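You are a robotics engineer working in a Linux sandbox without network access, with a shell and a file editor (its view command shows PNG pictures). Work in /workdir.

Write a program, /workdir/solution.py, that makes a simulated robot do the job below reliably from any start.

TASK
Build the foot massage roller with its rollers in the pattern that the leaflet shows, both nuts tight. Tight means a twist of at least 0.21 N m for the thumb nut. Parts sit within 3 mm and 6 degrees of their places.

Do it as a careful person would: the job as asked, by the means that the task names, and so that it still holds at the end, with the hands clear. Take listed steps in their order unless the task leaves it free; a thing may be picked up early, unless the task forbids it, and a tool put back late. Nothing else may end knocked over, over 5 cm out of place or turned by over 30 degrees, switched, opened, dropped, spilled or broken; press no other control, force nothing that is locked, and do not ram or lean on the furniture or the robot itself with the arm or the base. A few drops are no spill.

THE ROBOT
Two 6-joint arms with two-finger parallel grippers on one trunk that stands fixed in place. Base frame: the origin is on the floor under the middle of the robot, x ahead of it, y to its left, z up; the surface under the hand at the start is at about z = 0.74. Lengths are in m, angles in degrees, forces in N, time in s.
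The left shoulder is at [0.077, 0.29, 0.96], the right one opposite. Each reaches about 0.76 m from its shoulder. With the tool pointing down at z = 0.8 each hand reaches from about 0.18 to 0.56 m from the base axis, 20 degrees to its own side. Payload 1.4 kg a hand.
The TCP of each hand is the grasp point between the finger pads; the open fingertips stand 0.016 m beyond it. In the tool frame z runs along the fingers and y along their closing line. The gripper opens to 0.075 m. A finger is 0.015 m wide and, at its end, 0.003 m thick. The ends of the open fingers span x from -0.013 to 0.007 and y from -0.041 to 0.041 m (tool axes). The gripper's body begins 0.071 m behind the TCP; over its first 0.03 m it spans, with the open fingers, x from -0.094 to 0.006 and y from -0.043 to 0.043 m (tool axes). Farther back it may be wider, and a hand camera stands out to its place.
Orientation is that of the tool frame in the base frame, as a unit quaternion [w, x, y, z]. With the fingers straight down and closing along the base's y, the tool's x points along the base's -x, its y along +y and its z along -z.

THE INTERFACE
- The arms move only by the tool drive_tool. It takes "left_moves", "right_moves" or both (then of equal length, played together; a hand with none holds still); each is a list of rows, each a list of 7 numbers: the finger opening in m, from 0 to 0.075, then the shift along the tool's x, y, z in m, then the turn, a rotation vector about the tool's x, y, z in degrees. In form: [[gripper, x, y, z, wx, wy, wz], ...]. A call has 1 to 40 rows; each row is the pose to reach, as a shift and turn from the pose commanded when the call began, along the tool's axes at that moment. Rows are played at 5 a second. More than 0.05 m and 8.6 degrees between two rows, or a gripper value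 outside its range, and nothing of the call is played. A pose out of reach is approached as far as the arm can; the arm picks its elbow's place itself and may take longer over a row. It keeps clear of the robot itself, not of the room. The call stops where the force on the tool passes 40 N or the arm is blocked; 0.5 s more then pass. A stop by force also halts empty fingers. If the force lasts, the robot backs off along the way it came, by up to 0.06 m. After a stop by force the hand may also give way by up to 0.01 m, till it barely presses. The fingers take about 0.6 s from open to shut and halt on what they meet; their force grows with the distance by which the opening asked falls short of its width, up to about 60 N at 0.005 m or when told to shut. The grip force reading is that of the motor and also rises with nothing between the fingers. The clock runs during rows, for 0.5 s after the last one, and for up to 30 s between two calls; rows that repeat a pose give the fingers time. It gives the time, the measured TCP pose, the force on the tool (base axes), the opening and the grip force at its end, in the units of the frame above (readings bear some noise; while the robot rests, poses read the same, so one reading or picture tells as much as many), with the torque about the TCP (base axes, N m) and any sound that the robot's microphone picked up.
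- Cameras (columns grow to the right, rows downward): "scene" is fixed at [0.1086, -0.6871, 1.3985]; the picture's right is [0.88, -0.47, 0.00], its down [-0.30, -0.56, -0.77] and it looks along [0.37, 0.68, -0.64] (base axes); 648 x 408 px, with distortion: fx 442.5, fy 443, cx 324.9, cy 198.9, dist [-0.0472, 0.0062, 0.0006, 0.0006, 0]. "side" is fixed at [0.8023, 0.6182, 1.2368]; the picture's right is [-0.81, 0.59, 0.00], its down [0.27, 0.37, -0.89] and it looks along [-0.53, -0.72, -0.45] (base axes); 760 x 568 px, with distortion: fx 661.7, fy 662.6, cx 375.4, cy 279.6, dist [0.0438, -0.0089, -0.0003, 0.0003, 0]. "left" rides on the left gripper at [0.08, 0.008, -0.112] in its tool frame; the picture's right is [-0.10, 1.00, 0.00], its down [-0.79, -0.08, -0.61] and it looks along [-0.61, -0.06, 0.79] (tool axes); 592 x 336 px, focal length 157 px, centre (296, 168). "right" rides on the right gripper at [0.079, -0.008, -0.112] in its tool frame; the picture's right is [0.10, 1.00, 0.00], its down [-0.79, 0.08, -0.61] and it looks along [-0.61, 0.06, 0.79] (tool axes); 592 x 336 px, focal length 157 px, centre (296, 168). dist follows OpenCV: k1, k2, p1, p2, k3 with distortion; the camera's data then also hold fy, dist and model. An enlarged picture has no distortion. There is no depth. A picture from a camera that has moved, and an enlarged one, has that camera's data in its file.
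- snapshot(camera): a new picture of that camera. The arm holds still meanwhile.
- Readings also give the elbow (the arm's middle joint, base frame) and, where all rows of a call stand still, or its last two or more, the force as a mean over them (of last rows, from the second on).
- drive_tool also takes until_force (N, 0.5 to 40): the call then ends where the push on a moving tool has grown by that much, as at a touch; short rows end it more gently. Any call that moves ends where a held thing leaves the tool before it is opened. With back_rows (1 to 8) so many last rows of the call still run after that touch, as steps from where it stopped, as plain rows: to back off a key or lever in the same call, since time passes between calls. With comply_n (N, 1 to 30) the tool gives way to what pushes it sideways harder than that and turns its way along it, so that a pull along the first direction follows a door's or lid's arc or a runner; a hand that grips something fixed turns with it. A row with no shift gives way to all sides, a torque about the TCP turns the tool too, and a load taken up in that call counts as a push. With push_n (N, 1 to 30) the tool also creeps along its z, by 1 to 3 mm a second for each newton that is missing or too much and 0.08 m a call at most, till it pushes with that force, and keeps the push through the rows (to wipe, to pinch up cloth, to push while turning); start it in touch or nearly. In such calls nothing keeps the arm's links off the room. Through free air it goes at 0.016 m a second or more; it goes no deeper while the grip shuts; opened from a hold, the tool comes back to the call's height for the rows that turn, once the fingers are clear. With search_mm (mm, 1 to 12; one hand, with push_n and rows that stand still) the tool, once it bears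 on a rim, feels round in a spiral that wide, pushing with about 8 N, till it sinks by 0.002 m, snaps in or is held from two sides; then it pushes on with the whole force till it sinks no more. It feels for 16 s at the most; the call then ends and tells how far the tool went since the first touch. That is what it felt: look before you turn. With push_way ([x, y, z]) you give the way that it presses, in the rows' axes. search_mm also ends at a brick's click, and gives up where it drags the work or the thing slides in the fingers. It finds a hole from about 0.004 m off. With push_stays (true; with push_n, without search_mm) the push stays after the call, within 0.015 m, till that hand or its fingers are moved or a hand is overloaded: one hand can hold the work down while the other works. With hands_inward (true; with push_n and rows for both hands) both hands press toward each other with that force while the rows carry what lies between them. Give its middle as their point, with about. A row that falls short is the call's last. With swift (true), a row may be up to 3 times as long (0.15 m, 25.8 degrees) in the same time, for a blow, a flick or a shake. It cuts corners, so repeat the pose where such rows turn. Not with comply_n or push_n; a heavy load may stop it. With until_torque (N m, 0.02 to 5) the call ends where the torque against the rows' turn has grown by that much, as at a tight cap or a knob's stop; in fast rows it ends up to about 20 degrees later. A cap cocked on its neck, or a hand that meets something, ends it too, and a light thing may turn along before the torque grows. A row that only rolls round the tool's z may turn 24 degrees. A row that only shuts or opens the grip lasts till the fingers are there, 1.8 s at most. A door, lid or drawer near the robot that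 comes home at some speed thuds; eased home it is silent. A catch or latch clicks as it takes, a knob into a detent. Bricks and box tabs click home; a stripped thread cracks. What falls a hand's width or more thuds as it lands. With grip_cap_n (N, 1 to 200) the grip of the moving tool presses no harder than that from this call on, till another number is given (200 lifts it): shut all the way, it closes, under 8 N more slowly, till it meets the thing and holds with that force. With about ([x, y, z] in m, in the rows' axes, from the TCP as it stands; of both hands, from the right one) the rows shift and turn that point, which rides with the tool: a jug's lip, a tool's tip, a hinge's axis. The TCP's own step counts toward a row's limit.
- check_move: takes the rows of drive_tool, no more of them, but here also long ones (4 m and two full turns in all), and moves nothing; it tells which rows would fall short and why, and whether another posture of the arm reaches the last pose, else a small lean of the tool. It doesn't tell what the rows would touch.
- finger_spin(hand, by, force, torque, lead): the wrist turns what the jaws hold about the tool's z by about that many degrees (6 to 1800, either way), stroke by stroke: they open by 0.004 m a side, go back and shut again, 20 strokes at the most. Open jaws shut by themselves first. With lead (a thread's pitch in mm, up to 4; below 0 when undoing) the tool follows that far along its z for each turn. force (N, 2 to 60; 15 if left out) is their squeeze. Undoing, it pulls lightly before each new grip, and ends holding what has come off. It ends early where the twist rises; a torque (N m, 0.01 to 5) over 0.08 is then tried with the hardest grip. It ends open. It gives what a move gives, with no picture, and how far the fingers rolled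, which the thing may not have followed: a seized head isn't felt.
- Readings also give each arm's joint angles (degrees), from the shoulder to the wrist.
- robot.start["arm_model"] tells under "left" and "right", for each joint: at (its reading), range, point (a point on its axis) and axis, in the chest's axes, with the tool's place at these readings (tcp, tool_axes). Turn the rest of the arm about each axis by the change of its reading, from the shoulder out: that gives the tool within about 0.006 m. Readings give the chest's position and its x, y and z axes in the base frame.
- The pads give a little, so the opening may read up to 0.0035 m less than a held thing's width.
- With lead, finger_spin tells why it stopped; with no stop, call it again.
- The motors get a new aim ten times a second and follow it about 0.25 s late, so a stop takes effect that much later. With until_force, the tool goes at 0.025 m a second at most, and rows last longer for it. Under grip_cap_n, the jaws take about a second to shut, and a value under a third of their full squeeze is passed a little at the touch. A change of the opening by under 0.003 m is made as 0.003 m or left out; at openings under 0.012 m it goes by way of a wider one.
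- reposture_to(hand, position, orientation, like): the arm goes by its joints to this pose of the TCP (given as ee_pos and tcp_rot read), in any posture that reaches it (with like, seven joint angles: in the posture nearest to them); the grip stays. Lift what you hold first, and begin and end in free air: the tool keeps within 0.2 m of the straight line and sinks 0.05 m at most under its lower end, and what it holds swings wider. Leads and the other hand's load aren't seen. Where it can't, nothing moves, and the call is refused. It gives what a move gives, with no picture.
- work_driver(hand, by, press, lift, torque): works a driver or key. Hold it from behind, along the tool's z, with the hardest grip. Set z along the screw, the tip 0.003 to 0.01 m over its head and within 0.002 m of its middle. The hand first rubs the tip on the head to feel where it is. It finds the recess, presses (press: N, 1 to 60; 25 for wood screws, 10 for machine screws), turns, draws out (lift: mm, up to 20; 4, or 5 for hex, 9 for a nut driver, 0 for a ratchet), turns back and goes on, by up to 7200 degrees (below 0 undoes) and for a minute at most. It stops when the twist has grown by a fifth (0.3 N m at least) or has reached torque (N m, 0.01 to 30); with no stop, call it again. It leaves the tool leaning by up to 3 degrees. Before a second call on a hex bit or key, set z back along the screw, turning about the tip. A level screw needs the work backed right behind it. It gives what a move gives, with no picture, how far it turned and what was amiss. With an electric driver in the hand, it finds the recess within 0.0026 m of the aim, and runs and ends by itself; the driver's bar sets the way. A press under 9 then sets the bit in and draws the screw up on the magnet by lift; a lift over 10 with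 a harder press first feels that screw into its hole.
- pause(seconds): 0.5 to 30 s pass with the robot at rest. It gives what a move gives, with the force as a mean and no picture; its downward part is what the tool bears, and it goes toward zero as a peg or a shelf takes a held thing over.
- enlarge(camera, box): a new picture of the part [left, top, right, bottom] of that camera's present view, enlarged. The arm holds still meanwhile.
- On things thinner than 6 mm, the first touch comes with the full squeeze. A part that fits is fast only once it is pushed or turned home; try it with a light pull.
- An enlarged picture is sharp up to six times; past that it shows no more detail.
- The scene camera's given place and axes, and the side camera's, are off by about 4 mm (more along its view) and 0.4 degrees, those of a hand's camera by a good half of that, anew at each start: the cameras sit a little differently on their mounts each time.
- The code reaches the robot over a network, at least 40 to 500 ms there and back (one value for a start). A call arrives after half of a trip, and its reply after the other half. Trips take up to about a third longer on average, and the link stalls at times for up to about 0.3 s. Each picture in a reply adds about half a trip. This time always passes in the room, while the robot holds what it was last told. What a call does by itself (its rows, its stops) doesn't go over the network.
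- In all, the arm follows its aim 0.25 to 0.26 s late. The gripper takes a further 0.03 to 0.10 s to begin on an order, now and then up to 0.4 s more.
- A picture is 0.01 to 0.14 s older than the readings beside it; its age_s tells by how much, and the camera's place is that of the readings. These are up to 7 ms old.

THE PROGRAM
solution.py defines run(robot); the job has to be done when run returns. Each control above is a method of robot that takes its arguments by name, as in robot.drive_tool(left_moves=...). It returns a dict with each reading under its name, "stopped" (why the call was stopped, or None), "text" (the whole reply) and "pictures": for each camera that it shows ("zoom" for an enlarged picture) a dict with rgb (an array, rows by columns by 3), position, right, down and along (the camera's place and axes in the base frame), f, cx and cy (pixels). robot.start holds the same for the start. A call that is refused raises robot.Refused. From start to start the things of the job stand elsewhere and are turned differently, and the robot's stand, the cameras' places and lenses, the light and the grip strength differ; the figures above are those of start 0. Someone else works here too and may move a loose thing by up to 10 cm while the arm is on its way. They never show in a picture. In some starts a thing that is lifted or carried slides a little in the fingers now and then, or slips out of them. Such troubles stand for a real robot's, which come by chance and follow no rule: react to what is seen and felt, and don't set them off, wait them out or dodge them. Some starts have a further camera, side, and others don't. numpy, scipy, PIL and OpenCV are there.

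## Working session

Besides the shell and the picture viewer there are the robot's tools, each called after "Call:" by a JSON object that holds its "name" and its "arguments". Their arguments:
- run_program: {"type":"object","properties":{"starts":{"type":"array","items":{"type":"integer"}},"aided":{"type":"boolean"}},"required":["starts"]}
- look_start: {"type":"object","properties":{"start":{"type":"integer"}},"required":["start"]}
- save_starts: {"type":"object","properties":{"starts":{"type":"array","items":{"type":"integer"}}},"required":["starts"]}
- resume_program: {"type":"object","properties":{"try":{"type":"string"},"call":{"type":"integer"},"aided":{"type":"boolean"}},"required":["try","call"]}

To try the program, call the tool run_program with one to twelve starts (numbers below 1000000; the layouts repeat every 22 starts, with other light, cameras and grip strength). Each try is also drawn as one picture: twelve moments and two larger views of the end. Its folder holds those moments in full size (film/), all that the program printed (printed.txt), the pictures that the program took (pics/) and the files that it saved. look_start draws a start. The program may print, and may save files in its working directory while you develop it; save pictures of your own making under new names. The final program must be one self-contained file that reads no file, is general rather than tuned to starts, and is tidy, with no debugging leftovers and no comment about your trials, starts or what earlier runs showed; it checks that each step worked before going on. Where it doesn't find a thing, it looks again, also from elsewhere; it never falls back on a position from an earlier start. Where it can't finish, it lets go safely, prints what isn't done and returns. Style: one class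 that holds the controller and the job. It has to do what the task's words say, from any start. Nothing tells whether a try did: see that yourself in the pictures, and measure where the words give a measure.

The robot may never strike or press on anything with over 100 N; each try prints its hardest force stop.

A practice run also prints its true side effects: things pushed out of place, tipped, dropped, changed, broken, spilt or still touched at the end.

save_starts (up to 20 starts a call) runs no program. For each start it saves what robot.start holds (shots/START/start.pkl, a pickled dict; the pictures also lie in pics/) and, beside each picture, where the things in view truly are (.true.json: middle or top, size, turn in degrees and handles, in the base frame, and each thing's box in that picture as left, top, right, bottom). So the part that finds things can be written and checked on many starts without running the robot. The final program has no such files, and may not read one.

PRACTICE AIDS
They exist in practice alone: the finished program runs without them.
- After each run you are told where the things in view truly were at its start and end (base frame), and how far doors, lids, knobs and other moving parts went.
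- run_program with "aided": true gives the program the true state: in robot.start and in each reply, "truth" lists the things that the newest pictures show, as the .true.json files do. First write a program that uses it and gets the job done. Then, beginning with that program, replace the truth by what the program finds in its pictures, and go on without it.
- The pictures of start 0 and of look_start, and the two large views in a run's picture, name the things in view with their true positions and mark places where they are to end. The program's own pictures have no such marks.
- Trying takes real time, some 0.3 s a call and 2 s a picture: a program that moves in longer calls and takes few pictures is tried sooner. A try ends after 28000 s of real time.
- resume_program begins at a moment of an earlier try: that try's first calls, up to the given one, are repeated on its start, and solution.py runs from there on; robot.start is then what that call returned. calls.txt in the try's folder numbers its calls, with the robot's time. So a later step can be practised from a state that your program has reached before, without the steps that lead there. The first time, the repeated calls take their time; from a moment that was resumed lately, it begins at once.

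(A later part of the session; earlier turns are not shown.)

```bash
cd /workdir; ls; ls runs | tail -30; ls runs/036_start770007 runs/036_start770007/pics | head -80; cat runs/036_start770007/printed.txt
```

```text
__pycache__
build.sh
core.py
dev.py
dv.py
e1.py
e2.py
e3.py
harness.py
lib.py
mk.sh
mont.py
pics
py
rs.sh
runs
shots
solution.py
spy.py
src
st.py
start0
tmp
x1.py
x2.py
x3.py
x4.py
x5.py
x6.py
x7.py
x8.py
x9.py
034_start100
034_start102
034_start103
034_start46
034_start50
034_start66
034_start69
034_start71
034_start74
034_start77
034_start80
034_start91
035_start100
035_start46
035_start50
035_start71
035_start74
035_start77
036_start1110
036_start123201
036_start220002
036_start2211
036_start330003
036_start44000
036_start440004
036_start550005
036_start660006
036_start770007
036_start880008
036_start990009
runs/036_start770007:
calls.txt
film
film.png
pics
printed.txt
solution.py

runs/036_start770007/pics:
000_left.json
000_left.png
000_right.json
000_right.png
000_scene.json
000_scene.png
000_side.json
000_side.png
001_zoom.json
001_zoom.png
002_zoom.json
002_zoom.png
006_zoom.json
006_zoom.png
007_zoom.json
007_zoom.png
009_zoom.json
009_zoom.png
012_zoom.json
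012_zoom.png
014_zoom.json
014_zoom.png
017_zoom.json
017_zoom.png
019_zoom.json
019_zoom.png
021_zoom.json
021_zoom.png
024_zoom.json
024_zoom.png
028_zoom.json
028_zoom.png
029_zoom.json
029_zoom.png
032_zoom.json
032_zoom.png
034_zoom.json
034_zoom.png
037_zoom.json
037_zoom.png
039_zoom.json
039_zoom.png
042_zoom.json
042_zoom.png
044_zoom.json
044_zoom.png
047_zoom.json
047_zoom.png
049_zoom.json
049_zoom.png
050_zoom.json
050_zoom.png
051_zoom.json
051_zoom.png
053_zoom.json
053_zoom.png
054_zoom.json
054_zoom.png
055_zoom.json
055_zoom.png
056_zoom.json
056_zoom.png
057_zoom.json
057_zoom.png
060_zoom.json
060_zoom.png
061_zoom.json
061_zoom.png
063_zoom.json
063_zoom.png
064_zoom.json
Setback: the knobbly is no longer where it was.
Setback: no knobbly can be brought to its place.
Setback: no knobbly can be brought to its place.
Setback: no knobbly can be brought to its place.
Setback: no knobbly can be brought to its place.
Setback: no knobbly can be brought to its place.
Giving up, as 6 attempts to fit the knobbly have failed. Not fitted: knobbly, ribbed, fluted, fluted, ribbed, rail, nut, nut.
```

View /workdir/runs/036_start770007/film.png

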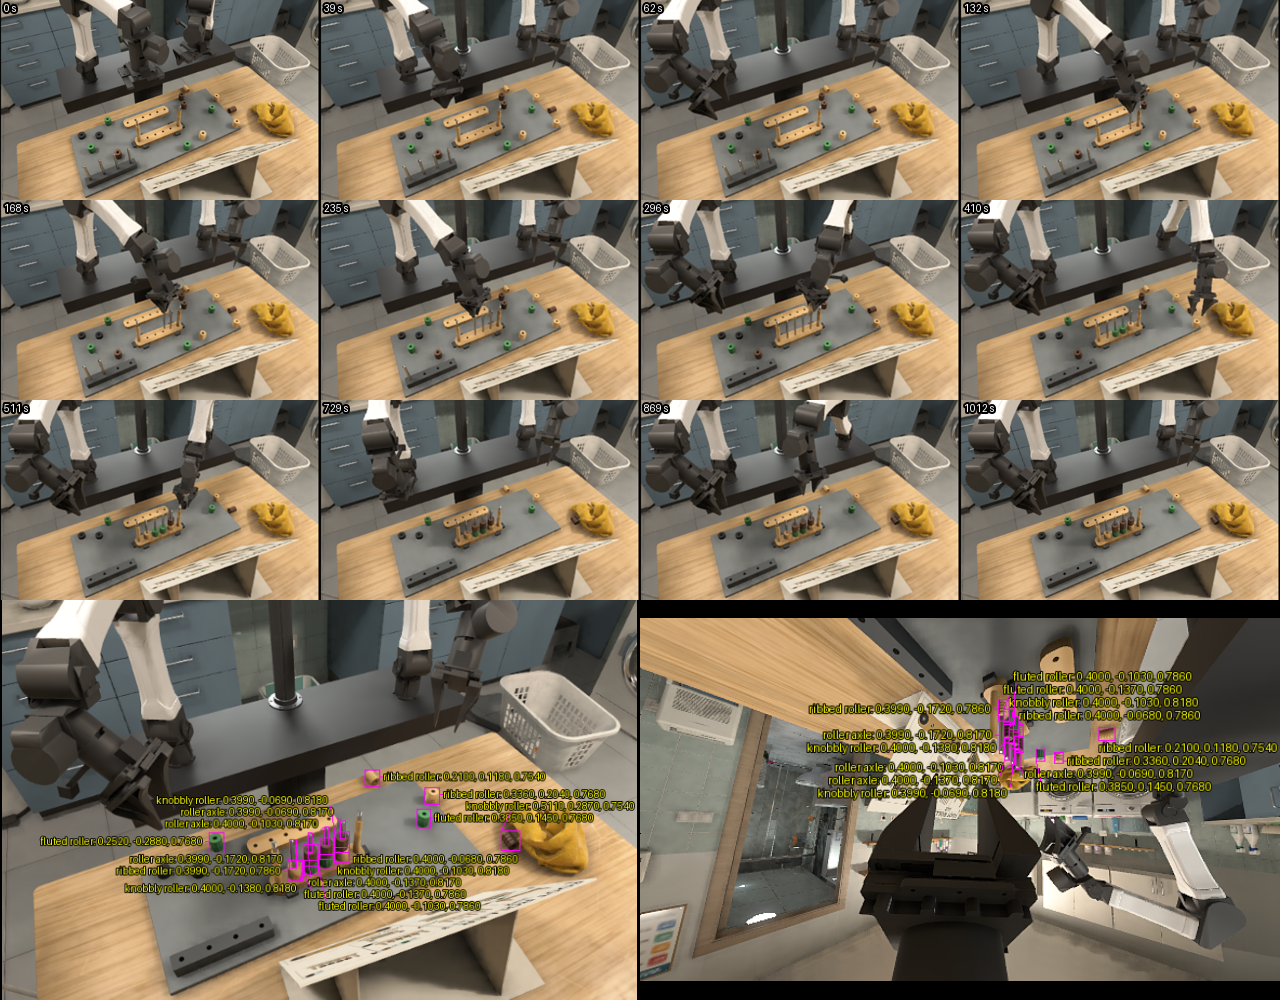

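```bash
cd /workdir; wc -l src/*.py; cat src/a_geometry.py src/b_vision.py src/c_finding.py
```

```text
  493 src/a_geometry.py
  275 src/b_vision.py
  217 src/c_finding.py
  333 src/d_control.py
   46 src/e_job.py
   81 src/f_survey.py
  403 src/g_hands.py
 1848 total
"""Builds the foot massage roller: axles, three layers of rollers, top rail and thumb nuts.

Every thing is a body of known shape whose outline is fitted to the pictures. The same fits
calibrate the cameras and the arms, whose readings are off by millimetres and degrees.
Lengths are in metres; angles are in radians unless they are called yaw, tilt or degrees.
"""
import itertools
import math
from contextlib import suppress
from functools import lru_cache, partial
from types import SimpleNamespace as Record

import cv2
import numpy as np
from scipy.spatial import ConvexHull, cKDTree
from scipy.spatial.transform import Rotation

X, Y, Z = np.eye(3)

# ---------------------------------------------------------------------------- the kit

TABLE_Z = 0.740
BOARD_Z = 0.752
AXLE_FOOT = 0.755
BASE_TOP = 0.770
SHOULDER_Z = 0.8675
AXLE_TOP = 0.879
RAIL_TOP = 0.8835
STUD_TOP = 0.894
ROLLER_LENGTH = 0.032
AXLE_SEATS = (0.051, 0.017, -0.017, -0.051)
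STUD_SEATS = (0.086, -0.086)
RACK_SEATS = (0.072, 0.024, -0.024, -0.072)
RACK_LIFT = 0.047
ROLLERS = ("ribbed", "fluted", "knobbly")
HOVER = 0.05

# How the inside of an edge differs from its outside, as a direction in log colour.
ANY, DARK, COOL = range(3)
TONES = np.array([[0, 0, 0], [-0.58, -0.58, -0.58], [-1.2, 0, 1.2]], np.float32)


def piece(half, corner=0.0, at=(0, 0, 0), rings=(), sides=(), rim=None, holes=(), bore=0.0,
          lines=()):
    """An upright prism with rounded corners, and the edges by which it is recognised.

    rings: (height, radius, first degree, last degree, samples, tone), 0 degrees facing the eye.
    sides: (lowest, highest, radius, samples). rim: the tone of a flat piece's outline.
    lines: (start, end, outward direction, samples) of straight edges that are dark inside.
    """
    marks = [(h, r, a, 0, tone) for h, r, a0, a1, n, tone in rings for a in np.linspace(a0, a1, n)]
    marks += [(h, r, a, 1, ANY) for h0, h1, r, n in sides for h in np.linspace(h0, h1, n)
              for a in (-90, 90)]
    return Record(half=np.array(half), corner=corner, at=np.array(at, float),
                  marks=np.array(marks), rim=rim, holes=holes, bore=bore, lines=lines)


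def turned(radius, half_length, **more):
    return piece((radius, radius, half_length), radius, **more)


SHAPES = {
    "ribbed": [turned(0.014, 0.016, sides=[(-0.0128, 0.0128, 0.0139, 5)], rings=[
        (0.016, 0.012, 135, 225, 6, ANY), (0.016, 0.012, -50, 50, 6, ANY),
        (0.015, 0.0044, 60, 300, 9, DARK), (-0.0136, 0.014, -60, 60, 7, ANY),
        *[(rib, 0.014, -45, 45, 4, ANY) for rib in (-0.0068, -0.0004, 0.006)]])],
    "fluted": [turned(0.014, 0.016, sides=[(-0.007, 0.007, 0.0138, 5)], rings=[
        (0.016, 0.0132, 105, 255, 7, ANY), (0.016, 0.0132, -60, 60, 6, ANY),
        (0.015, 0.0044, 60, 300, 9, DARK), (-0.016, 0.0132, -60, 60, 7, ANY)])],
    "knobbly": [turned(0.014, 0.016, sides=[(-0.012, 0.012, 0.0133, 4)], rings=[
        (0.016, 0.0126, 110, 250, 7, ANY), (0.016, 0.0126, -60, 60, 6, ANY),
        (0.015, 0.0044, 60, 300, 9, DARK), (-0.016, 0.0126, -50, 50, 7, ANY)])],
    "nut": [turned(0.015, 0.007, sides=[(-0.004, 0.004, 0.015, 3)], rings=[
        (0.007, 0.015, 105, 255, 9, ANY), (0.007, 0.015, -60, 60, 6, ANY),
        (0.006, 0.0043, 60, 300, 9, DARK), (-0.007, 0.015, -70, 70, 9, ANY)])],
    "axle": [turned(0.004, 0.062, sides=[(-0.057, 0.057, 0.004, 20)], rings=[
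        (0.062, 0.0022, 140, 220, 4, ANY), (-0.0595, 0.004, 40, 65, 2, ANY),
        (-0.0595, 0.004, -65, -40, 2, ANY), (-0.062, 0.0022, -30, 30, 3, ANY)])],
    "rail": [piece((0.022, 0.102, 0.008), 0.016, rim=ANY, holes=AXLE_SEATS + STUD_SEATS,
                   bore=0.0045)],
    "frame": [piece((0.022, 0.102, 0.009), 0.016, (0, 0, -0.009), rim=ANY, holes=AXLE_SEATS,
                    bore=0.0037)]
    + [turned(0.007, 0.04875, at=(0, y, 0.04875), sides=[(-0.044, 0.044, 0.007, 12)],
              rings=[(0.04875, 0.007, -130, 130, 9, ANY)]) for y in STUD_SEATS]
    + [turned(0.004, 0.01325, at=(0, y, 0.11075), sides=[(-0.01, 0.0, 0.004, 3)])
       for y in STUD_SEATS],
    "rack": [piece((0.014, 0.09, 0.015), 0.003, rim=DARK)],
    "board": [piece((0.135, 0.33, 0.006), 0.001, (-0.02, 0, -0.006), rim=COOL)]
    + [piece((0.006, 0.012, 0.006), at=(x, y, 0.006)) for x in (-0.0285, 0.0285)
       for y in (-0.068, 0.068)]
    + [piece((0.013, 0.006, 0.006), at=(0, y, 0.006)) for y in (-0.1085, 0.1085)],
    "fingertips": [piece((0, 0, 0), lines=[
        ((0.007, s * 0.0406, 0.014), (0.007, s * 0.0445, -0.008), s * Y, 10),
        ((-0.0067, s * 0.0375, 0.013), (-0.0158, s * 0.0375, 0.003), -s * Y, 8),
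        ((0.007, s * 0.0381, 0.016), (0.007, s * 0.0392, 0.016), X, 3)]) for s in (-1, 1)],
    "table": [piece((1, 1, 0.02), at=(0, 0, -0.02))],
    "plate": [piece((0.122, 0.43, 0.034))],
    "mast": [turned(0.04, 0.5)],
    "shoulder": [piece((0.062, 0.05, 0.11), at=(0.012, 0, -0.02))],
    "cloth": [turned(0.026, 0.022)],
    "leaflet": [piece((0.1485, 0.21, 0.0005), 0.001, (0.1485, 0, 0), rim=ANY)],
}


def body(kind, p, R=np.eye(3)):
    """A thing with its pose; cov is that pose's uncertainty, or None if fits may not move it."""
    return Record(identity=object(), kind=kind, half=SHAPES[kind][0].half, p=np.array(p, float),
                  R=np.array(R), cov=None, support=0.0, seen=0, tried=[])


def place(thing, entry, axle=None):
    """The seat in which a part has this thing's pose, and which it enters so far above that."""
    seat = body(thing.kind, thing.p, thing.R)
    seat.entry, seat.axle, seat.part = entry, axle, None
    seat.approach = entry + (0.008 if thing.kind == "rail" else 0.015) if entry else HOVER
    return seat


# ---------------------------------------------------------------------------- rotations

def rot_x(a):
    c, s = math.cos(a), math.sin(a)
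    return np.array([[1, 0, 0], [0, c, -s], [0, s, c]])


def rot_y(a):
    c, s = math.cos(a), math.sin(a)
    return np.array([[c, 0, s], [0, 1, 0], [-s, 0, c]])


def rot_z(a):
    c, s = math.cos(a), math.sin(a)
    return np.array([[c, -s, 0], [s, c, 0], [0, 0, 1]])


def rotation(vector):
    return cv2.Rodrigues(np.array(vector, float))[0]


def rotvec(R):
    return Rotation.from_matrix(R).as_rotvec()


def norm(v):
    return np.linalg.norm(v, axis=-1)


def unit(v):
    return v / (norm(v)[..., None] + 1e-12)


def swing(a, b):
    """The least rotation that takes direction a to direction b."""
    axis = np.cross(a, b)
    return rotation(unit(axis) * math.atan2(norm(axis), np.dot(a, b)))


def difference(pose, other):
    """Shift and rotation vector that lead from other to pose."""
    return np.r_[pose[0] - other[0], rotvec(pose[1] @ other[1].T)]


def compose(pose, local):
    return pose[0] + pose[1] @ local[0], pose[1] @ local[1]


def invert(pose):
    return -pose[0] @ pose[1], pose[1].T


def pose_of(thing):
    return thing.p, thing.R


def raised(pose, height):
    return pose[0] + height * Z, pose[1]


def orbited(pose, centre, degrees):
    """A pose after a turn about the upright axis through the centre."""
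    turn = rot_z(math.radians(degrees))
    return centre + turn @ (pose[0] - centre), turn @ pose[1]


def spread(shift, degrees, axes=np.eye(3), lever=np.zeros(3)):
    """Covariance of a pose from its standard deviations along and about the given axes.

    lever leads to the pose from the point about which it may turn.
    """
    effect = np.block([[axes, np.cross(axes.T, lever).T], [0 * axes, axes]])
    sigma = np.r_[np.ones(3) * shift, np.ones(3) * np.radians(degrees)]
    return effect @ np.diag(sigma ** 2 + 1e-12) @ effect.T


# ---------------------------------------------------------------------------- the arms

SIDE = {"left": 1.0, "right": -1.0}
TOOL_DOWN = np.diag([-1.0, 1.0, -1.0])
JOINT_LOW = np.radians([-148, -88, -66, -178, -88, -118])
JOINT_HIGH = np.radians([148, 118, 85, -2, 88, 118])
LINKS = np.array([[0.02, 0, 0], [0, 0, 0.264], [0.245, 0, 0.06], [0, 0, -0.074], [0, 0, 0],
                  [-0.044, 0, -0.1663]])
JOINT_TURNS = (rot_z, rot_y, rot_y, rot_y, rot_x, rot_z)
JOINT_AXES = (2, 1, 1, 1, 0, 2)
LINK_WEIGHTS = np.array([0, 12, 9, 4.5, 3.5, 6])
MAX_GAP = 0.075


def attitude(yaw, tilt):
    """Tool axes with the fingers leaning ahead by tilt, toward yaw, closing level."""
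    return rot_z(math.radians(yaw)) @ rot_y(-math.radians(tilt)) @ TOOL_DOWN


def heading(direction):
    return math.degrees(math.atan2(direction[1], direction[0]))


def arm_root(hand):
    return np.array([0.06, 0.3 * SIDE[hand], 0.96])


def chain(hand, joints):
    """Places of the six joints and the TCP, the joints' axes, and the tool's axes."""
    R, points, axes = np.eye(3), [arm_root(hand)], []
    for angle, turn, axis, link in zip(joints, JOINT_TURNS, JOINT_AXES, LINKS):
        R = R @ turn(angle)
        axes.append(R[:, axis])
        points.append(points[-1] + R @ link)
    return np.array(points), np.array(axes), R @ TOOL_DOWN


def forward(hand, joints):
    points, _, R = chain(hand, joints)
    return points[-1], R


def inverse(hand, p, R):
    """Joint angles for a tool pose; a pose too far away gives an elbow beyond its range."""
    G = R @ TOOL_DOWN
    wrist = p - G @ LINKS[5] - arm_root(hand)
    base = math.atan2(wrist[1], wrist[0])
    M = rot_z(-base) @ G
    pitch = math.atan2(M[0, 2], M[2, 2])
    out = math.hypot(wrist[0], wrist[1]) - LINKS[0, 0] - LINKS[3, 2] * math.sin(pitch)
    up = wrist[2] - LINKS[3, 2] * math.cos(pitch)
    upper, fore = norm(LINKS[1:3])
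    far = min(max(math.hypot(out, up), 0.05), upper + fore - 1e-6)
    shoulder = math.atan2(out, up) - math.acos((upper ** 2 + far ** 2 - fore ** 2) / (2 * upper * far))
    elbow = (math.pi / 2 + math.atan2(LINKS[2, 2], LINKS[2, 0])
             - math.acos((upper ** 2 + fore ** 2 - far ** 2) / (2 * upper * fore)))
    return np.array([base, shoulder, elbow, pitch - shoulder - elbow,
                     -math.asin(min(max(M[1, 2], -1), 1)), math.atan2(M[1, 0], M[1, 1])])


def joint_room(joints):
    """Degrees left to the nearest joint limit."""
    return math.degrees(min((joints - JOINT_LOW).min(), (JOINT_HIGH - joints).min()))


def within_range(joints):
    """The nearest joint angles in range, the shoulder making up for a more bent elbow."""
    margin = math.radians(3)
    clipped = np.clip(joints, JOINT_LOW + margin, JOINT_HIGH - margin)
    clipped[1] -= (clipped[2] - joints[2]) / 2
    return clipped


def joint_path(hand, stations, step=0.035, degrees=7):
    """Evenly spaced joint angles from the first station, through the others, to the last."""
    dense = np.concatenate([np.linspace(a, b, 12) for a, b in zip(stations, stations[1:])])
    rates = np.array([jacobian(hand, a) @ (b - a) for a, b in zip(dense, dense[1:])])
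    rows = np.r_[0, np.maximum(norm(rates[:, :3]) / step + 1e-9,
                               np.degrees(norm(rates[:, 3:])) / degrees).cumsum()]
    marks = np.linspace(0, rows[-1], 2 + int(rows[-1]))[1:]
    return np.array([np.interp(marks, rows, column) for column in dense.T]).T


def jacobian(hand, joints):
    points, axes, _ = chain(hand, joints)
    return np.r_[np.cross(axes, points[-1] - points[:-1]).T, axes.T]


def gravity_load(hand, joints):
    points, axes, _ = chain(hand, joints)
    weights = np.triu(np.tile(LINK_WEIGHTS, (6, 1)))
    lever = weights @ ((points[:-1] + points[1:]) / 2) - weights.sum(1)[:, None] * points[:-1]
    return lever[:, 0] * axes[:, 1] - lever[:, 1] * axes[:, 0]


# An arm's errors. Of its joints: offsets, play, offsets that change with posture, sag per load.
# Of the whole arm: shift, turn about the work place, shift that changes with posture.
# Of its camera: shift and turn.
OFFSET, PLAY, WARP, SAG = (slice(k, k + 6) for k in range(0, 24, 6))
ROOT, LEAN, DRIFT, MOUNT, AIM = (slice(k, k + 3) for k in range(24, 39, 3))
ERROR_SIGMA = np.r_[np.radians([0.8, 0.8, 0.8, 2.5, 2.5, 3.0]),
                    np.radians([0.12, 0.05, 0.06, 0.08, 0.10, 0.08]),
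                    np.radians([0.13] * 6),
                    np.radians([0.001, 0.06, 0.06, 0.5, 0.4, 0.3]),
                    [0.01] * 3, np.radians([0.6] * 3), [0.001] * 3,
                    [0.003] * 3, np.radians([0.25] * 3)]
WORK_PLACE = np.array([0.47, 0, 0.8])


def joint_errors(hand, joints, errors):
    return errors[OFFSET] + errors[PLAY] + errors[WARP] + errors[SAG] * gravity_load(hand, joints)


def displacement(errors):
    """How an arm stands in the room as a whole."""
    lean = rotation(errors[LEAN])
    return WORK_PLACE - lean @ WORK_PLACE + errors[ROOT] + errors[DRIFT], lean


def true_pose(hand, joints, errors):
    """Where the tool is when the joints read so."""
    return compose(displacement(errors), forward(hand, joints + joint_errors(hand, joints, errors)))


def camera_pose(hand, joints, errors, mount):
    p, R = true_pose(hand, joints, errors)
    return p + R @ (mount[0] + errors[MOUNT]), R @ rotation(errors[AIM]) @ mount[1]


def joints_for(hand, pose, errors):
    """What the joints read when the tool is at this pose."""
    joints = inverse(hand, *compose(invert(displacement(errors)), pose))
    return joints - joint_errors(hand, joints - errors[OFFSET], errors)


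# ---------------------------------------------------------------------------- solids

FACETS = 18
PRISM = np.array([[math.cos(a), math.sin(a), 0] for a in np.arange(16) * math.pi / 8] + [Z, -Z])

# Sections of a finger from its tip back: tool z, least tool x, thickness.
FINGER = ((0.016, -0.007, 0.003), (-0.015, -0.034, 0.007), (-0.032, -0.058, 0.013),
          (-0.056, -0.094, 0.022))
FINGER_FRONT = 0.007


def solids(bodies):
    """Each piece of the bodies as the planes (normal, offset) that bound it."""
    found = []
    for thing in bodies:
        normals = PRISM @ thing.R.T
        for part in SHAPES[thing.kind]:
            core = part.half - [part.corner, part.corner, 0]
            reach = np.abs(PRISM) @ core + part.corner * (PRISM[:, 2] == 0)
            found.append(np.c_[normals, -reach - normals @ (thing.p + thing.R @ part.at)])
    return np.array(found).reshape(-1, FACETS, 4)


def hull_planes(corners):
    planes = np.unique(ConvexHull(corners).equations.round(6), axis=0)
    return planes[np.arange(FACETS) % len(planes)]


def box_corners(*spans):
    return np.array(list(itertools.product(*spans)))


def around(thing, margin):
    """The corners of a box that holds a part."""
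    corners = box_corners(*[(-half, half) for half in thing.half + margin])
    return thing.p + (SHAPES[thing.kind][0].at + corners) @ thing.R.T


def skin(corners, step):
    """Points all over the faces of a block whose corners are ordered as box_corners does."""
    shares = box_corners(*[np.linspace(0, 1, 2 + int(norm(corners[7] - corners[7 - k]) / step))
                           for k in (4, 2, 1)])
    shares = shares[np.any(shares % 1 == 0, axis=1), None]
< truncated lines 381-699 >
...ht(view.p, samples[0], np.r_[planes, view.blockers])
            for pic in view.pictures:
                found = edge_residuals(view, pic, [column[visible] for column in samples], reach)
                if found:
                    points, sideways, *rest = found
                    rows = np.zeros((len(points), 6 * len(free)))
                    for item, sign in ((thing, 1), (view, -1)):
                        if item.cov is not None:
                            rows[:, slot[id(item)]] = sign * np.c_[
                                sideways, np.cross(points - item.p, sideways)]
                    blocks.append((thing, rows, *rest))
        rows, miss, weight, noise = (np.concatenate(column) for column in list(zip(*blocks))[1:])
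        belief, pull = np.zeros((6 * len(free),) * 2), np.zeros(6 * len(free))
        for item, (pose, certainty) in zip(free, priors):
            belief[slot[id(item)], slot[id(item)]] = certainty
            pull[slot[id(item)]] = certainty @ difference(pose, (item.p, item.R))
        step = np.zeros(6 * len(free))
        for width in reach * np.array([1, 0.5, 0.25, 0.12, 0.12]):
            outlier = ((miss - rows @ step) / np.hypot(width, 1.5 * noise)) ** 2
            weighted = rows.T * (weight / (1 + outlier) ** 2 / (2 * noise) ** 2)
            certainty = belief + weighted @ rows
            step = np.linalg.solve(certainty, pull + weighted @ miss)
        for item in free:
            change = step[slot[id(item)]]
            item.p, item.R = item.p + change[:3], rotation(change[3:]) @ item.R
    covariance = np.linalg.inv(certainty)
    for item in free:
        item.cov = covariance[slot[id(item)], slot[id(item)]]
    for thing in things:
        hits = [(weight > 0) & (np.abs(miss - rows @ step) < 0.0003 + 2 * noise)
                for owner, rows, miss, weight, noise in blocks if owner is thing]
        thing.seen = sum(map(len, hits))
        thing.support = sum(map(np.sum, hits)) / max(thing.seen, 1)


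def visible_outline(view, things, scenery):
    points, tangent = (np.concatenate(column) for column in
                       list(zip(*[outline(thing, view.p) for thing in things]))[:2])
    keep = in_sight(view.p, points, np.r_[solids([*things, *scenery]), view.blockers])
    return points[keep], tangent[keep]


def grid(*spans, step):
    """All combinations of offsets within plus and minus each span."""
    return box_corners(*[np.arange(-int(span / step), int(span / step) + 1) * step for span in spans])


def seek(views, things, scenery, shifts, turns, tolerance, reluctance=0):
    """Shifts and turns the things together, about the first, to where they match best."""
    pivot = things[0].p
    total, count = np.zeros((2, len(turns), len(shifts)))
    for view in views:
        points, tangent = visible_outline(view, things, scenery)
        stride = 1 + len(points) // 150
        for (k, turn), pic in itertools.product(enumerate(turns), view.pictures):
            local = ((points[::stride] - pivot) @ turn.T + pivot - view.p) @ view.R
            score, inside = agreement(pic, local + (shifts @ view.R)[:, None],
                                      tangent[::stride] @ turn.T @ view.R,
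                                      blur_for(pic, norm(pivot - view.p), tolerance))
            total[k] += score.sum(1)
            count[k] += inside.sum(1)
    merit = total / np.maximum(count, 0.7 * count.max() + 1)
    moves = np.hypot(norm(shifts), 0.05 * norm(rotvec(turns))[:, None])
    k, best = np.unravel_index((merit - reluctance * moves).argmax(), merit.shape)
    for thing in things:
        thing.p, thing.R = pivot + turns[k] @ (thing.p - pivot) + shifts[best], turns[k] @ thing.R
    return merit[k, best]


def best_view_turn(view, things, pivot, span, step):
    """The turn of a view about the pivot, within span, that matches the things best."""
    points, tangent = (column[::2] for column in visible_outline(view, things, []))
    turns = Rotation.from_rotvec(grid(span, span, span, step=step)).as_matrix()
    pic = view.pictures[0]
    score, _ = agreement(pic, ((points - pivot) @ turns + pivot - view.p) @ view.R,
                         tangent @ turns @ view.R, blur_for(pic, 1, 1.5 * step))
    return turns[score.sum(1).argmax()]


# ---------------------------------------------------------------------------- finding the parts

# Log colour of each kind against the board, and in print against the paper:
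# red less green, green less blue, half the brightness.
COLOURS = {"ribbed": (0.22, 0.38, 0.05), "fluted": (-0.38, 0.36, -0.2),
           "knobbly": (0.33, 0.23, -0.3), "nut": (0, 0, -0.3)}
PRINTED = {"ribbed": (0.18, 0.3, -0.37), "fluted": (-0.37, 0.26, -0.53),
           "knobbly": (0.19, 0.08, -0.59), "nut": (0, 0, -0.5)}
SEEN = 0.43


def floor_at(board, places):
    """Height of the board or the table under each place."""
    slab = SHAPES["board"][0]
    local = (places - board.p) @ board.R - slab.at
    return np.where(np.all(np.abs(local[..., :2]) < slab.half[:2] + 0.002, axis=-1), BOARD_Z, TABLE_Z)


def is_upright(thing):
    return abs(thing.R[2, 2]) > 0.7


def stands_in(rack, thing):
    return distances(thing.p[None] - RACK_LIFT * Z, solids([rack]))[0] < 0


def resting(board, kind, places, R):
    """The centres of a part that rests at the places."""
    lifted = floor_at(board, places) + SHAPES[kind][0].half[2 if abs(R[2, 2]) > 0.7 else 0]
    return places * [1, 1, 0] + lifted[..., None] * Z


def likeness(views, kind, centres, turns, planes, tolerance):
    """How well a part would match the pictures, for each turn and each of the centres."""
    total, count = np.zeros((2, len(turns), len(centres)))
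    part = SHAPES[kind][0]
    for view in views:
        for pic in view.pictures:
            shown = within(pic, project(pic, (centres - view.p) @ view.R), 8)
            shown[shown] = in_sight(view.p, centres[shown], np.r_[planes, view.blockers])
            if not shown.any():
                continue
            middle = centres[shown].mean(0)
            blur = blur_for(pic, norm(middle - view.p), tolerance)
            batches = np.array_split(np.flatnonzero(shown), 1 + shown.sum() // 1500)
            for (k, R), batch in itertools.product(enumerate(turns), batches):
                if part.rim is None:
                    points, tangent = round_outline(part, centres[batch], R[:, 2], view.p)[:2]
                else:
                    points, tangent = (each[::3] for each in flat_outline(part, middle, R, view.p)[:2])
                    points = points - middle + centres[batch, None]
                score, inside = agreement(pic, (points - view.p) @ view.R, tangent @ view.R, blur)
                total[k, batch] += score.mean(1)
                count[k, batch] += inside.mean(1)
    return total / (count + 0.3)


def showing(views, point):
    """The views, with only those pictures that the point lies in."""
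    narrowed = [Record(**{**vars(view), "cov": None, "pictures": [
        pic for pic in view.pictures if within(pic, project(pic, (point - view.p) @ view.R))]})
        for view in views]
    return [view for view in narrowed if view.pictures]


def shade(view, pic, points, planes):
    """The log colour of those of the points that the picture shows."""
    pixels = project(pic, (points - view.p) @ view.R)
    shown = within(pic, pixels) & in_sight(view.p, points, np.r_[planes, view.blockers])
    return np.log(look_up(pic.rgb, pixels[shown]).mean(0) + 10) if shown.sum() > 8 else None


def colour_of(views, thing, board, planes):
    spots = board.p + grid(0.11, 0.31, 0, step=0.02) @ board.R.T
    found = []
    for view in showing(views, thing.p):
        for pic in view.pictures:
            own, grey = (shade(view, pic, points, planes)
                         for points in (thing.p + 0.7 * surface(thing.kind) @ thing.R.T, spots))
            if own is not None and grey is not None:
                found.append(own - grey)
    return np.median(found or [np.zeros(3)], axis=0)


def nearest_colour(colour, palette):
    """How far a colour is from the nearest in the palette, and that one's kind."""
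    r, g, b = colour
    hue = np.array([r - g, g - b, (r + g + b) / 6])
    return min((norm(hue - known), kind) for kind, known in palette.items())


def certainty(views, thing, planes):
    """How surely a part is where it has just been fitted, up to 1."""
    return (likeness(views, thing.kind, thing.p[None], [thing.R], planes, 0.001).item() + thing.support) / 2


def pin_down(views, thing, scenery, span, swerve=8):
    """Refines a resting part's place and direction; tells how surely it is there, up to 1.

    The part may shift by the span, and turn by so many steps of 3 mm at its end.
    """
    views, planes = showing(views, thing.p), solids(scenery)
    step = 0 if thing.kind != "rail" and is_upright(thing) else 0.003 / thing.half.max()
    turns = [rot_z(a) @ thing.R for a in np.unique(step * np.arange(-swerve, swerve + 1))]
    centres = thing.p + grid(span, span, 0, step=0.002)
    scores = likeness(views, thing.kind, centres, turns, planes, 0.002)
    thing.p, thing.R = centres[scores.max(0).argmax()], turns[scores.max(1).argmax()]
    thing.cov = spread([span / 3, span / 3, 0.0001], [0.01, 0.01, math.degrees(step)])
    fit(views, [thing], scenery, narrowing(0.002))
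    thing.cov = None
    return certainty(views, thing, planes)


def candidates(views, kind, turns, places, board, scenery, tolerance):
    """The places and turns at which a part matches better than nearby, best first."""
    planes = solids(scenery)
    places = places[distances(resting(board, "ribbed", places, np.eye(3)), planes) > 0.008]
    places = resting(board, kind, places, turns[0])
    scores = likeness(views, kind, places, turns, planes, tolerance)
    best = scores.max(0)
    while best.max() > 0.1:
        k = best.argmax()
        yield body(kind, places[k], turns[scores[:, k].argmax()])
        best[norm(places - places[k]) < 0.02] = 0


def search_ground(kind, board, scenery, step):
    """Where to look for a part; for an axle, only where no long edge could be taken for it."""
    if kind != "axle":
        return board.p + grid(0.26, 0.48, 0, step=step)
    places = board.p + (grid(0.12, 0.315, 0, step=step) - 0.02 * X) @ board.R.T
    bars = [thing for thing in scenery if thing.kind in ("rail", "frame", "rack")]
    return places[distances(places, solids(bars)) > 0.02]


def find_parts(views, wanted, board, scenery):
    """Those of the wanted kinds (one entry a part) that rest on the board or near it."""
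    wanted, found, rated = list(wanted), [], []
    flat = [rot_z(a) for a in np.radians(range(0, 180, 10))]
    lying = [R @ rot_y(math.pi / 2) for R in flat]
    for kinds, turns, step, tolerance, least in (
            (("rail",), flat, 0.014, 0.014, 0.55),
            (ROLLERS, flat[:1], 0.006, 0.006, 0.55),
            (("nut",), flat[:1], 0.006, 0.006, 0.55),
            (("fluted", "knobbly"), lying[::3], 0.004, 0.004, SEEN),
            (("axle",), flat[:1], 0.005, 0.005, 0.55),
            (("axle",), lying, 0.004, 0.004, SEEN),
            (("nut",), lying[::3], 0.006, 0.006, SEEN),
            (("ribbed",), lying[::2], 0.004, 0.001, 0.38)):
        beside = scenery + found
        places = search_ground(kinds[0], board, beside, step)
        for thing in itertools.islice(candidates(views, kinds[0], turns, places, board, beside, tolerance),
                                      40 * any(kind in wanted for kind in kinds)):
            if thing.kind in COLOURS:
                thing.kind = nearest_colour(colour_of(views, thing, board, solids(beside)), COLOURS)[1]
            if thing.kind in kinds and thing.kind in wanted and len(showing(views, thing.p)) > 1:
                rated.append((pin_down(views, thing, beside, step + 0.003), thing))
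        for score, thing in sorted(rated, key=lambda entry: -entry[0]):
            apart = distances(thing.p[None], solids(found))[0] > 0.009
            if score > least and thing.kind in wanted and apart:
                wanted.remove(thing.kind)
                found.append(thing)
    return found


def find_cloth(views, board):
    """Stumps that cover what is bright yellow on the table."""
    places = board.p + grid(0.3, 0.66, 0, step=0.03)
    votes = np.zeros(len(places))
    for view in views:
        for pic in view.pictures:
            pixels = project(pic, (places - view.p) @ view.R)
            r, g, b = np.log(look_up(cv2.blur(pic.rgb, (5, 5)), pixels) + 10.0).T
            shown = within(pic, pixels) & in_sight(view.p, places, view.blockers)
            votes += shown * np.where((g - b > 0.75) & (r > g), 1, -2)
    return [body("cloth", p + 0.01 * Z) for p in places[(votes > 0) & (floor_at(board, places) < BOARD_Z)]]


def find_leaflet(view, board):
    """The leaflet that leans behind the board, or None."""
    leaflet = body("leaflet", board.p + board.R @ [0.22, 0, -0.01], board.R @ rot_y(-math.radians(60)))
    for span, step, degrees in ((0.16, 0.012, 24), (0.016, 0.004, 4)):
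        seek([view], [leaflet], [], grid(0.7 * span, span, 0, step=step),
             [rot_z(a) for a in np.radians(np.linspace(-degrees, degrees, 13))], step)
    leaflet.cov = spread(0.006, 1.5)
    fit([view], [leaflet], [], narrowing(0.005))
    leaflet.cov = None
    corners = [corner for corner in around(leaflet, 0)[::2] if showing([view], corner)]
    return leaflet if len(corners) >= 3 and leaflet.support > 0.55 else None


def drawn_parts(leaflet):
    """Where the leaflet's picture of the finished thing shows the two nuts, then each roller."""
    rollers = [(0.042 + 0.0094 * layer - 0.004 * k, 0.1193 - 0.0129 * k, 0)
               for layer in range(3) for k in range(len(AXLE_SEATS))]
    return leaflet.p + np.array([(0.0827, 0.1327, 0), (0.062, 0.067, 0), *rollers]) @ leaflet.R.T


def read_pattern(view, leaflet, scenery):
    """The kinds of roller in the leaflet, by layer and axle, or None unless all are plain to see.

    The black nuts tell exactly where the picture lies.
    """
    pic, spots = view.pictures[-1], drawn_parts(leaflet)
    shifts, blot, patch = (grid(*spans, 0, step=0.0006) @ leaflet.R.T
                           for spans in ((0.009, 0.009), (0.005, 0.005), (0.0019, 0.0037)))
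    nuts = shifts[:, None, None] + spots[:2, None] + blot
    spots += shifts[look_up(pic.rgb, project(pic, (nuts - view.p) @ view.R)).mean((1, 2, 3)).argmin()]
    paper, *shades = (shade(view, pic, spot + patch, solids(scenery))
                      for spot in (spots[2] + 0.035 * leaflet.R[:, 1], *spots))
    if any(colour is None for colour in (paper, *shades)):
        return None
    doubts, kinds = zip(*[nearest_colour(colour - paper, PRINTED) for colour in shades])
    if kinds[:2] != ("nut", "nut") or "nut" in kinds[2:] or max(doubts[2:]) > 0.15:
        return None
    return np.reshape(kinds[2:], (-1, len(AXLE_SEATS))).tolist()
```

```bash
cd /workdir; sed -n 378,493p src/a_geometry.py; cat src/e_job.py src/f_survey.py
```

```text
    """Points all over a part, in its own axes."""
    part = SHAPES[kind][0]
    points = skin(box_corners(*[(-half, half) for half in part.half]), 0.007)
    core = np.clip(points, -part.half + [part.corner, part.corner, 0],
                   part.half - [part.corner, part.corner, 0])
    return core + unit(points - core) * np.minimum(norm(points - core), part.corner)[:, None]


@lru_cache(maxsize=None)
def gripper_shape(gap_mm):
    """The hand in tool axes: bounding planes of its convex pieces and points on their faces."""
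    inner = gap_mm / 2000
    blocks = []
    for side, sections in itertools.product((-1, 1), zip(FINGER, FINGER[1:])):
        blocks.append(np.array([(x, side * y, z) for z, back, thick in sections
                                for x in (back, FINGER_FRONT) for y in (inner, inner + thick)]))
    wide = max(0.046, inner + 0.022)
    blocks.append(box_corners((-0.094, 0.007), (-wide, wide), (-0.07, -0.058)))
    blocks.append(box_corners((-0.094, 0.006), (-0.046, 0.046), (-0.1, -0.07)))
    blocks.append(box_corners((-0.08, -0.01), (-0.034, 0.034), (-0.2, -0.1)))
    blocks.append(box_corners((0.07, 0.104), (-0.02, 0.02), (-0.14, -0.105)))
    return (np.array([hull_planes(corners) for corners in blocks]),
            np.concatenate([skin(corners, 0.007 if corners[:, 2].max() > -0.06 else 0.013)
                            for corners in blocks]))


def moved_planes(planes, pose):
    normals = planes[..., :3] @ pose[1].T
    return np.concatenate([normals, (planes[..., 3] - normals @ pose[0])[..., None]], axis=-1)


def arm_solids(hand, joints, errors):
    """The links from the root to the wrist, generously."""
    points = chain(hand, joints)[0] + errors[ROOT]
    cube = box_corners(*[(-0.05, 0.05)] * 3)
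    ends = [points[0] - 0.08 * Z, *points[1:5]]
    return np.array([hull_planes(np.r_[a + cube, b + cube]) for a, b in zip(ends, ends[1:])])


def distances(points, planes):
    """Distance of each point from the nearest solid, up to 0.05; below zero inside one."""
    middle = points.mean(0)
    planes = planes[(planes @ np.r_[middle, 1]).max(1) < norm(points - middle).max() + 0.05]
    least = np.full(len(points), 0.05)
    for solid in planes:
        least = np.minimum(least, (solid[:, :3] @ points.T + solid[:, 3:]).max(0))
    return least


def patches(points):
    """The points in 64 groups of neighbours, with each group's middle and radius."""
    order = cKDTree(points, leafsize=4).indices
    groups = points[order[np.linspace(0, len(order) - 1, 64 * (1 + len(order) // 64)).round().astype(int)]]
    groups = np.c_[groups, np.ones(len(groups))].reshape(64, -1, 4)
    middles = groups.mean(1)
    return groups.transpose(0, 2, 1), middles.T, norm(groups - middles[:, None]).max(1)


def clearance(shape, pose, planes, enough=0.03):
    """The least distance between the solids and patches that stand at a pose."""
    groups, middles, radii = shape
    planes = planes.transpose(1, 0, 2).reshape(-1, 4) @ np.r_[np.c_[pose[1], pose[0]], [[0, 0, 0, 1]]]
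    rough = (planes @ middles).reshape(FACETS, -1, len(radii)).max(0)
    solid, group = np.nonzero(rough - radii < min(enough, (rough + radii).min()))
    near = planes.reshape(FACETS, -1, 4)[:, solid].transpose(1, 0, 2)
    return (near @ groups[group]).max(1).min(initial=enough)


def in_sight(eye, points, planes, graze=0.0012):
    """Which points can be seen from the eye past the solids."""
    clear = np.ones(len(points), bool)
    if not len(points):
        return clear
    starts = planes @ np.r_[eye, 1] + graze
    corners = box_corners(*zip(points.min(0), points.max(0)))
    beside = (starts > 0) & (starts + (planes[..., :3] @ (corners - eye).T).min(2) > 0)
    rays = (points - eye).T
    for k in np.flatnonzero((starts.max(1) > 0) & ~beside.any(1)):
        start, front = starts[k, :, None], starts[k] > 0
        behind = np.flatnonzero((start[front] + planes[k, front, :3] @ rays).max(0) < 0)
        rate = planes[k, :, :3] @ rays[:, behind]
        enter = (start[front] / -rate[front]).max(0)
        leave = (-start[~front] / np.maximum(rate[~front], 1e-9)).min(0, initial=1)
        clear[behind[enter < leave]] = False
    return clear


# ---------------------------------------------------------------------------- grasps

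# How far above a part's middle the fingertips end.
TIP_HEIGHTS = {"axle": 0.032, "rail": -0.004, "nut": -0.0035, **dict.fromkeys(ROLLERS, -0.006)}
DEPTHS = {"axle": (0.008, 0.016), "rail": (0.008,), "nut": (0.008,),
          **dict.fromkeys(ROLLERS, (0.008, 0.012))}


@lru_cache(maxsize=None)
def pinch(kind, spin, tilt, depth=0.008, back=0.0):
    """The tool's pose in the axes of a part that it holds across its axis.

    That axis crosses the fingers at the tool z given by depth, unless they grip farther back.
    """
    R, lean = attitude(spin, tilt), math.radians(tilt)
    height = TIP_HEIGHTS[kind] + 0.01 * max(math.sin(lean), 0) + (0.016 - depth) * math.cos(lean)
    return height * Z - R @ [-0.003, 0, depth] - back * np.cross(R[:, 1], Z), R


def grasps(thing):
    """The tool poses that take a part from above, each with its style: tilt, depth and back."""
    rail = thing.kind == "rail"
    for R, spin, *style in itertools.product(
            (thing.R, thing.R @ rot_x(math.pi)), (90, 270) if rail else range(0, 360, 10),
            range(-90, 81, 10), DEPTHS[thing.kind], (0, 0.035, 0.07) if rail else (0,)):
        if R[2, 2] > -0.7:
            pose = compose((thing.p, R), pinch(thing.kind, spin, *style))
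            if pose[1][2, 2] < -0.15:
                yield tuple(style), pose

    # ------------------------------------------------------------------------ planning

    def strain(self, arm, pose):
        """How awkward a tool pose is for an arm; endless if it is out of reach."""
        joints = inverse(arm.hand, pose[0] - arm.errors[ROOT], pose[1]) - arm.errors[OFFSET]
        room, stretch = joint_room(joints), max(-32 - math.degrees(joints[2]), 0) / 10
        if room <= 5:
            return math.inf
        return 10 / (min(room, 30) - 3) + 0.5 * np.sum(joints[4:] ** 2) + stretch ** 2

    def holds(self, thing, lifts, turn=0, slack=SLACK):
        """The best way to hold a part where it is, for each hand and style of grasp.

        The hand comes down through the lifts; it has to get to the second and may stop short of
        any later one, at a cost. It must be able to turn round the part by so many degrees.
        Fingers that open by less than the usual slack may brush past things.
        """
        best, gap = {}, 2 * thing.half[0] + slack
        shape = patches(gripper_shape(round(1000 * gap))[1])
        points = thing.p + surface(thing.kind)[::5] @ thing.R.T
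        for arm in self.arms.values():
            across = 3 * max(SIDE[arm.hand] * (self.frame.p - thing.p)[1], 0)
            planes = self.obstacles(arm, thing.p, thing)
            planes[..., 3] += 0.7 * (SLACK - slack)
            options = [(max(self.strain(arm, raised(orbited(pose, thing.p, degrees), lifts[0]))
                            for degrees in {0, turn}), style, pose) for style, pose in grasps(thing)]
            for strain, style, pose in sorted(options, key=lambda option: option[0]):
                key, room = (arm.hand, style), 0.03
                for lift in lifts:
                    if strain < math.inf:
                        strain = max(strain, self.strain(arm, raised(pose, lift)))
                    cost = strain + across + abs(style[0] - 25) / 50 + 100 * style[1] + 10 * style[2]
                    if cost + 0.006 / room >= (best[key].cost if key in best else math.inf):
                        break
                    room = clearance(shape, raised(pose, lift), planes, room)
                    if room < 0.002:
                        break
                    if lift == lifts[0]:
                        eye = compose(raised(pose, lift), arm.mount)[0]
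                        hidden = 1 - in_sight(eye, points, planes).mean()
                        continue
                    cost += 0.006 / room + lift / 0.025 + (4 if thing in self.loose else 1) * hidden
                    if key not in best or cost < best[key].cost:
                        best[key] = Record(arm=arm, style=style, pose=pose, lift=lift, gap=gap, cost=cost)
        return best

    # ------------------------------------------------------------------------ surveying

    def sweep(self):
        """Views of the whole work place, by the fixed cameras and, from new places, by both hands."""
        middle, views, swerve = self.frame.p, [], math.sin(2 * self.sweeps)
        self.sweeps += 1
        for arm in self.arms.values():
            side = SIDE[arm.hand]
            for k, (x, y, yaw) in enumerate(LOOKOUTS):
                p = middle + [x, side * y + 0.025 * swerve, 0.2]
                self.reach(arm, self.stance(arm, p, side * yaw + 12 * swerve, 20 * (k < 2)))
                views.append(self.register(self.view(arm.hand)) if arm.mount else self.calibrate(arm))
            self.rest(arm)
        strips = [middle + box_corners((-0.22, 0.17), (y - 0.14, y + 0.14), (-0.03, 0.02))
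                  for y in (-0.27, 0, 0.27)]
        fixed = [self.register(self.view(camera, *strips, middle + ASSEMBLY)) for camera in self.stands]
        return views + [view for view in fixed if view.trusted]

    def read_leaflet(self):
        """The pattern of rollers, once two looks at the leaflet agree on it."""
        patterns, foot = [], self.frame.p + [0.16, 0, 0]
        for arm, offset in itertools.product(self.arms.values(), (0.02, 0.05, 0.09, 0.14)):
            p = np.array([min(foot[0] - 0.22, 0.44), SIDE[arm.hand] * offset, 1.06])
            self.reach(arm, self.stance(arm, p, heading(foot + 0.07 * X - p), 53))
            view = self.view(arm.hand)
            leaflet = find_leaflet(view, self.board)
            if leaflet:
                foot = leaflet.p
                view = self.view(arm.hand, drawn_parts(leaflet)[2:], ahead=False)
                pattern = read_pattern(view, leaflet, self.fixture)
                if pattern and pattern in patterns:
                    self.furniture.append(leaflet)
                    return pattern
                patterns.append(pattern)
        raise Setback("the leaflet could not be read")

    def check_frame(self, views):
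        frame = body("frame", *pose_of(self.frame))
        frame.cov = spread(0.0005, 0.1)
        fit(views, [frame], self.everything(self.frame), narrowing(0.0015))
        if frame.support < GOOD_MATCH:
            raise Setback("the base frame has left its place")

    def take_stock(self, views):
        """Checks that the loose parts are where they were and searches for the others."""
        wanted = [seat.kind for seat in self.seats if not seat.part]
        known = [body("axle", self.rack.p + self.rack.R @ [0, y, RACK_LIFT]) for y in RACK_SEATS]
        known += [thing for thing in self.loose if not stands_in(self.rack, thing)]
        self.loose = []
        for thing in known:
            scenery = self.everything() + [other for other in known if other is not thing]
            if thing.kind in wanted and pin_down(views, thing, scenery, 0.001) > SEEN:
                wanted.remove(thing.kind)
                self.loose.append(thing)
        found = find_parts(views, wanted, self.board, self.everything())
        self.loose += found
        return len(found) == len(wanted)

    def prepare(self, again):
        """Finds the kit and lists its seats in the order of assembly."""
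        if again:
            self.free_hands()
        if not self.fixture:
            self.find_fixture()
        views = self.sweep()
        axles = [self.seat("axle", y, AXLE_FOOT, BASE_TOP) for y in AXLE_SEATS]
        rollers = [self.seat(kind, y, BASE_TOP + layer * ROLLER_LENGTH, AXLE_TOP, axle)
                   for layer, kinds in enumerate(self.read_leaflet())
                   for kind, y, axle in zip(kinds, AXLE_SEATS, axles)]
        self.seats = [*axles, *rollers, self.seat("rail", 0, SHOULDER_Z, STUD_TOP),
                      *[self.seat("nut", y, RAIL_TOP, STUD_TOP) for y in STUD_SEATS]]
        self.furniture += find_cloth(views, self.board)
        if not self.take_stock(views):
            self.take_stock(self.sweep())

    def seat(self, kind, y, floor, peak, axle=None):
        """A place on the frame: the part rests on the floor and meets its counterpart at the peak."""
        p = self.frame.p + self.frame.R @ (y * Y)
        p[2] = floor + SHAPES[kind][0].half[2]
        return place(body(kind, p, self.frame.R), peak - floor, axle)
```

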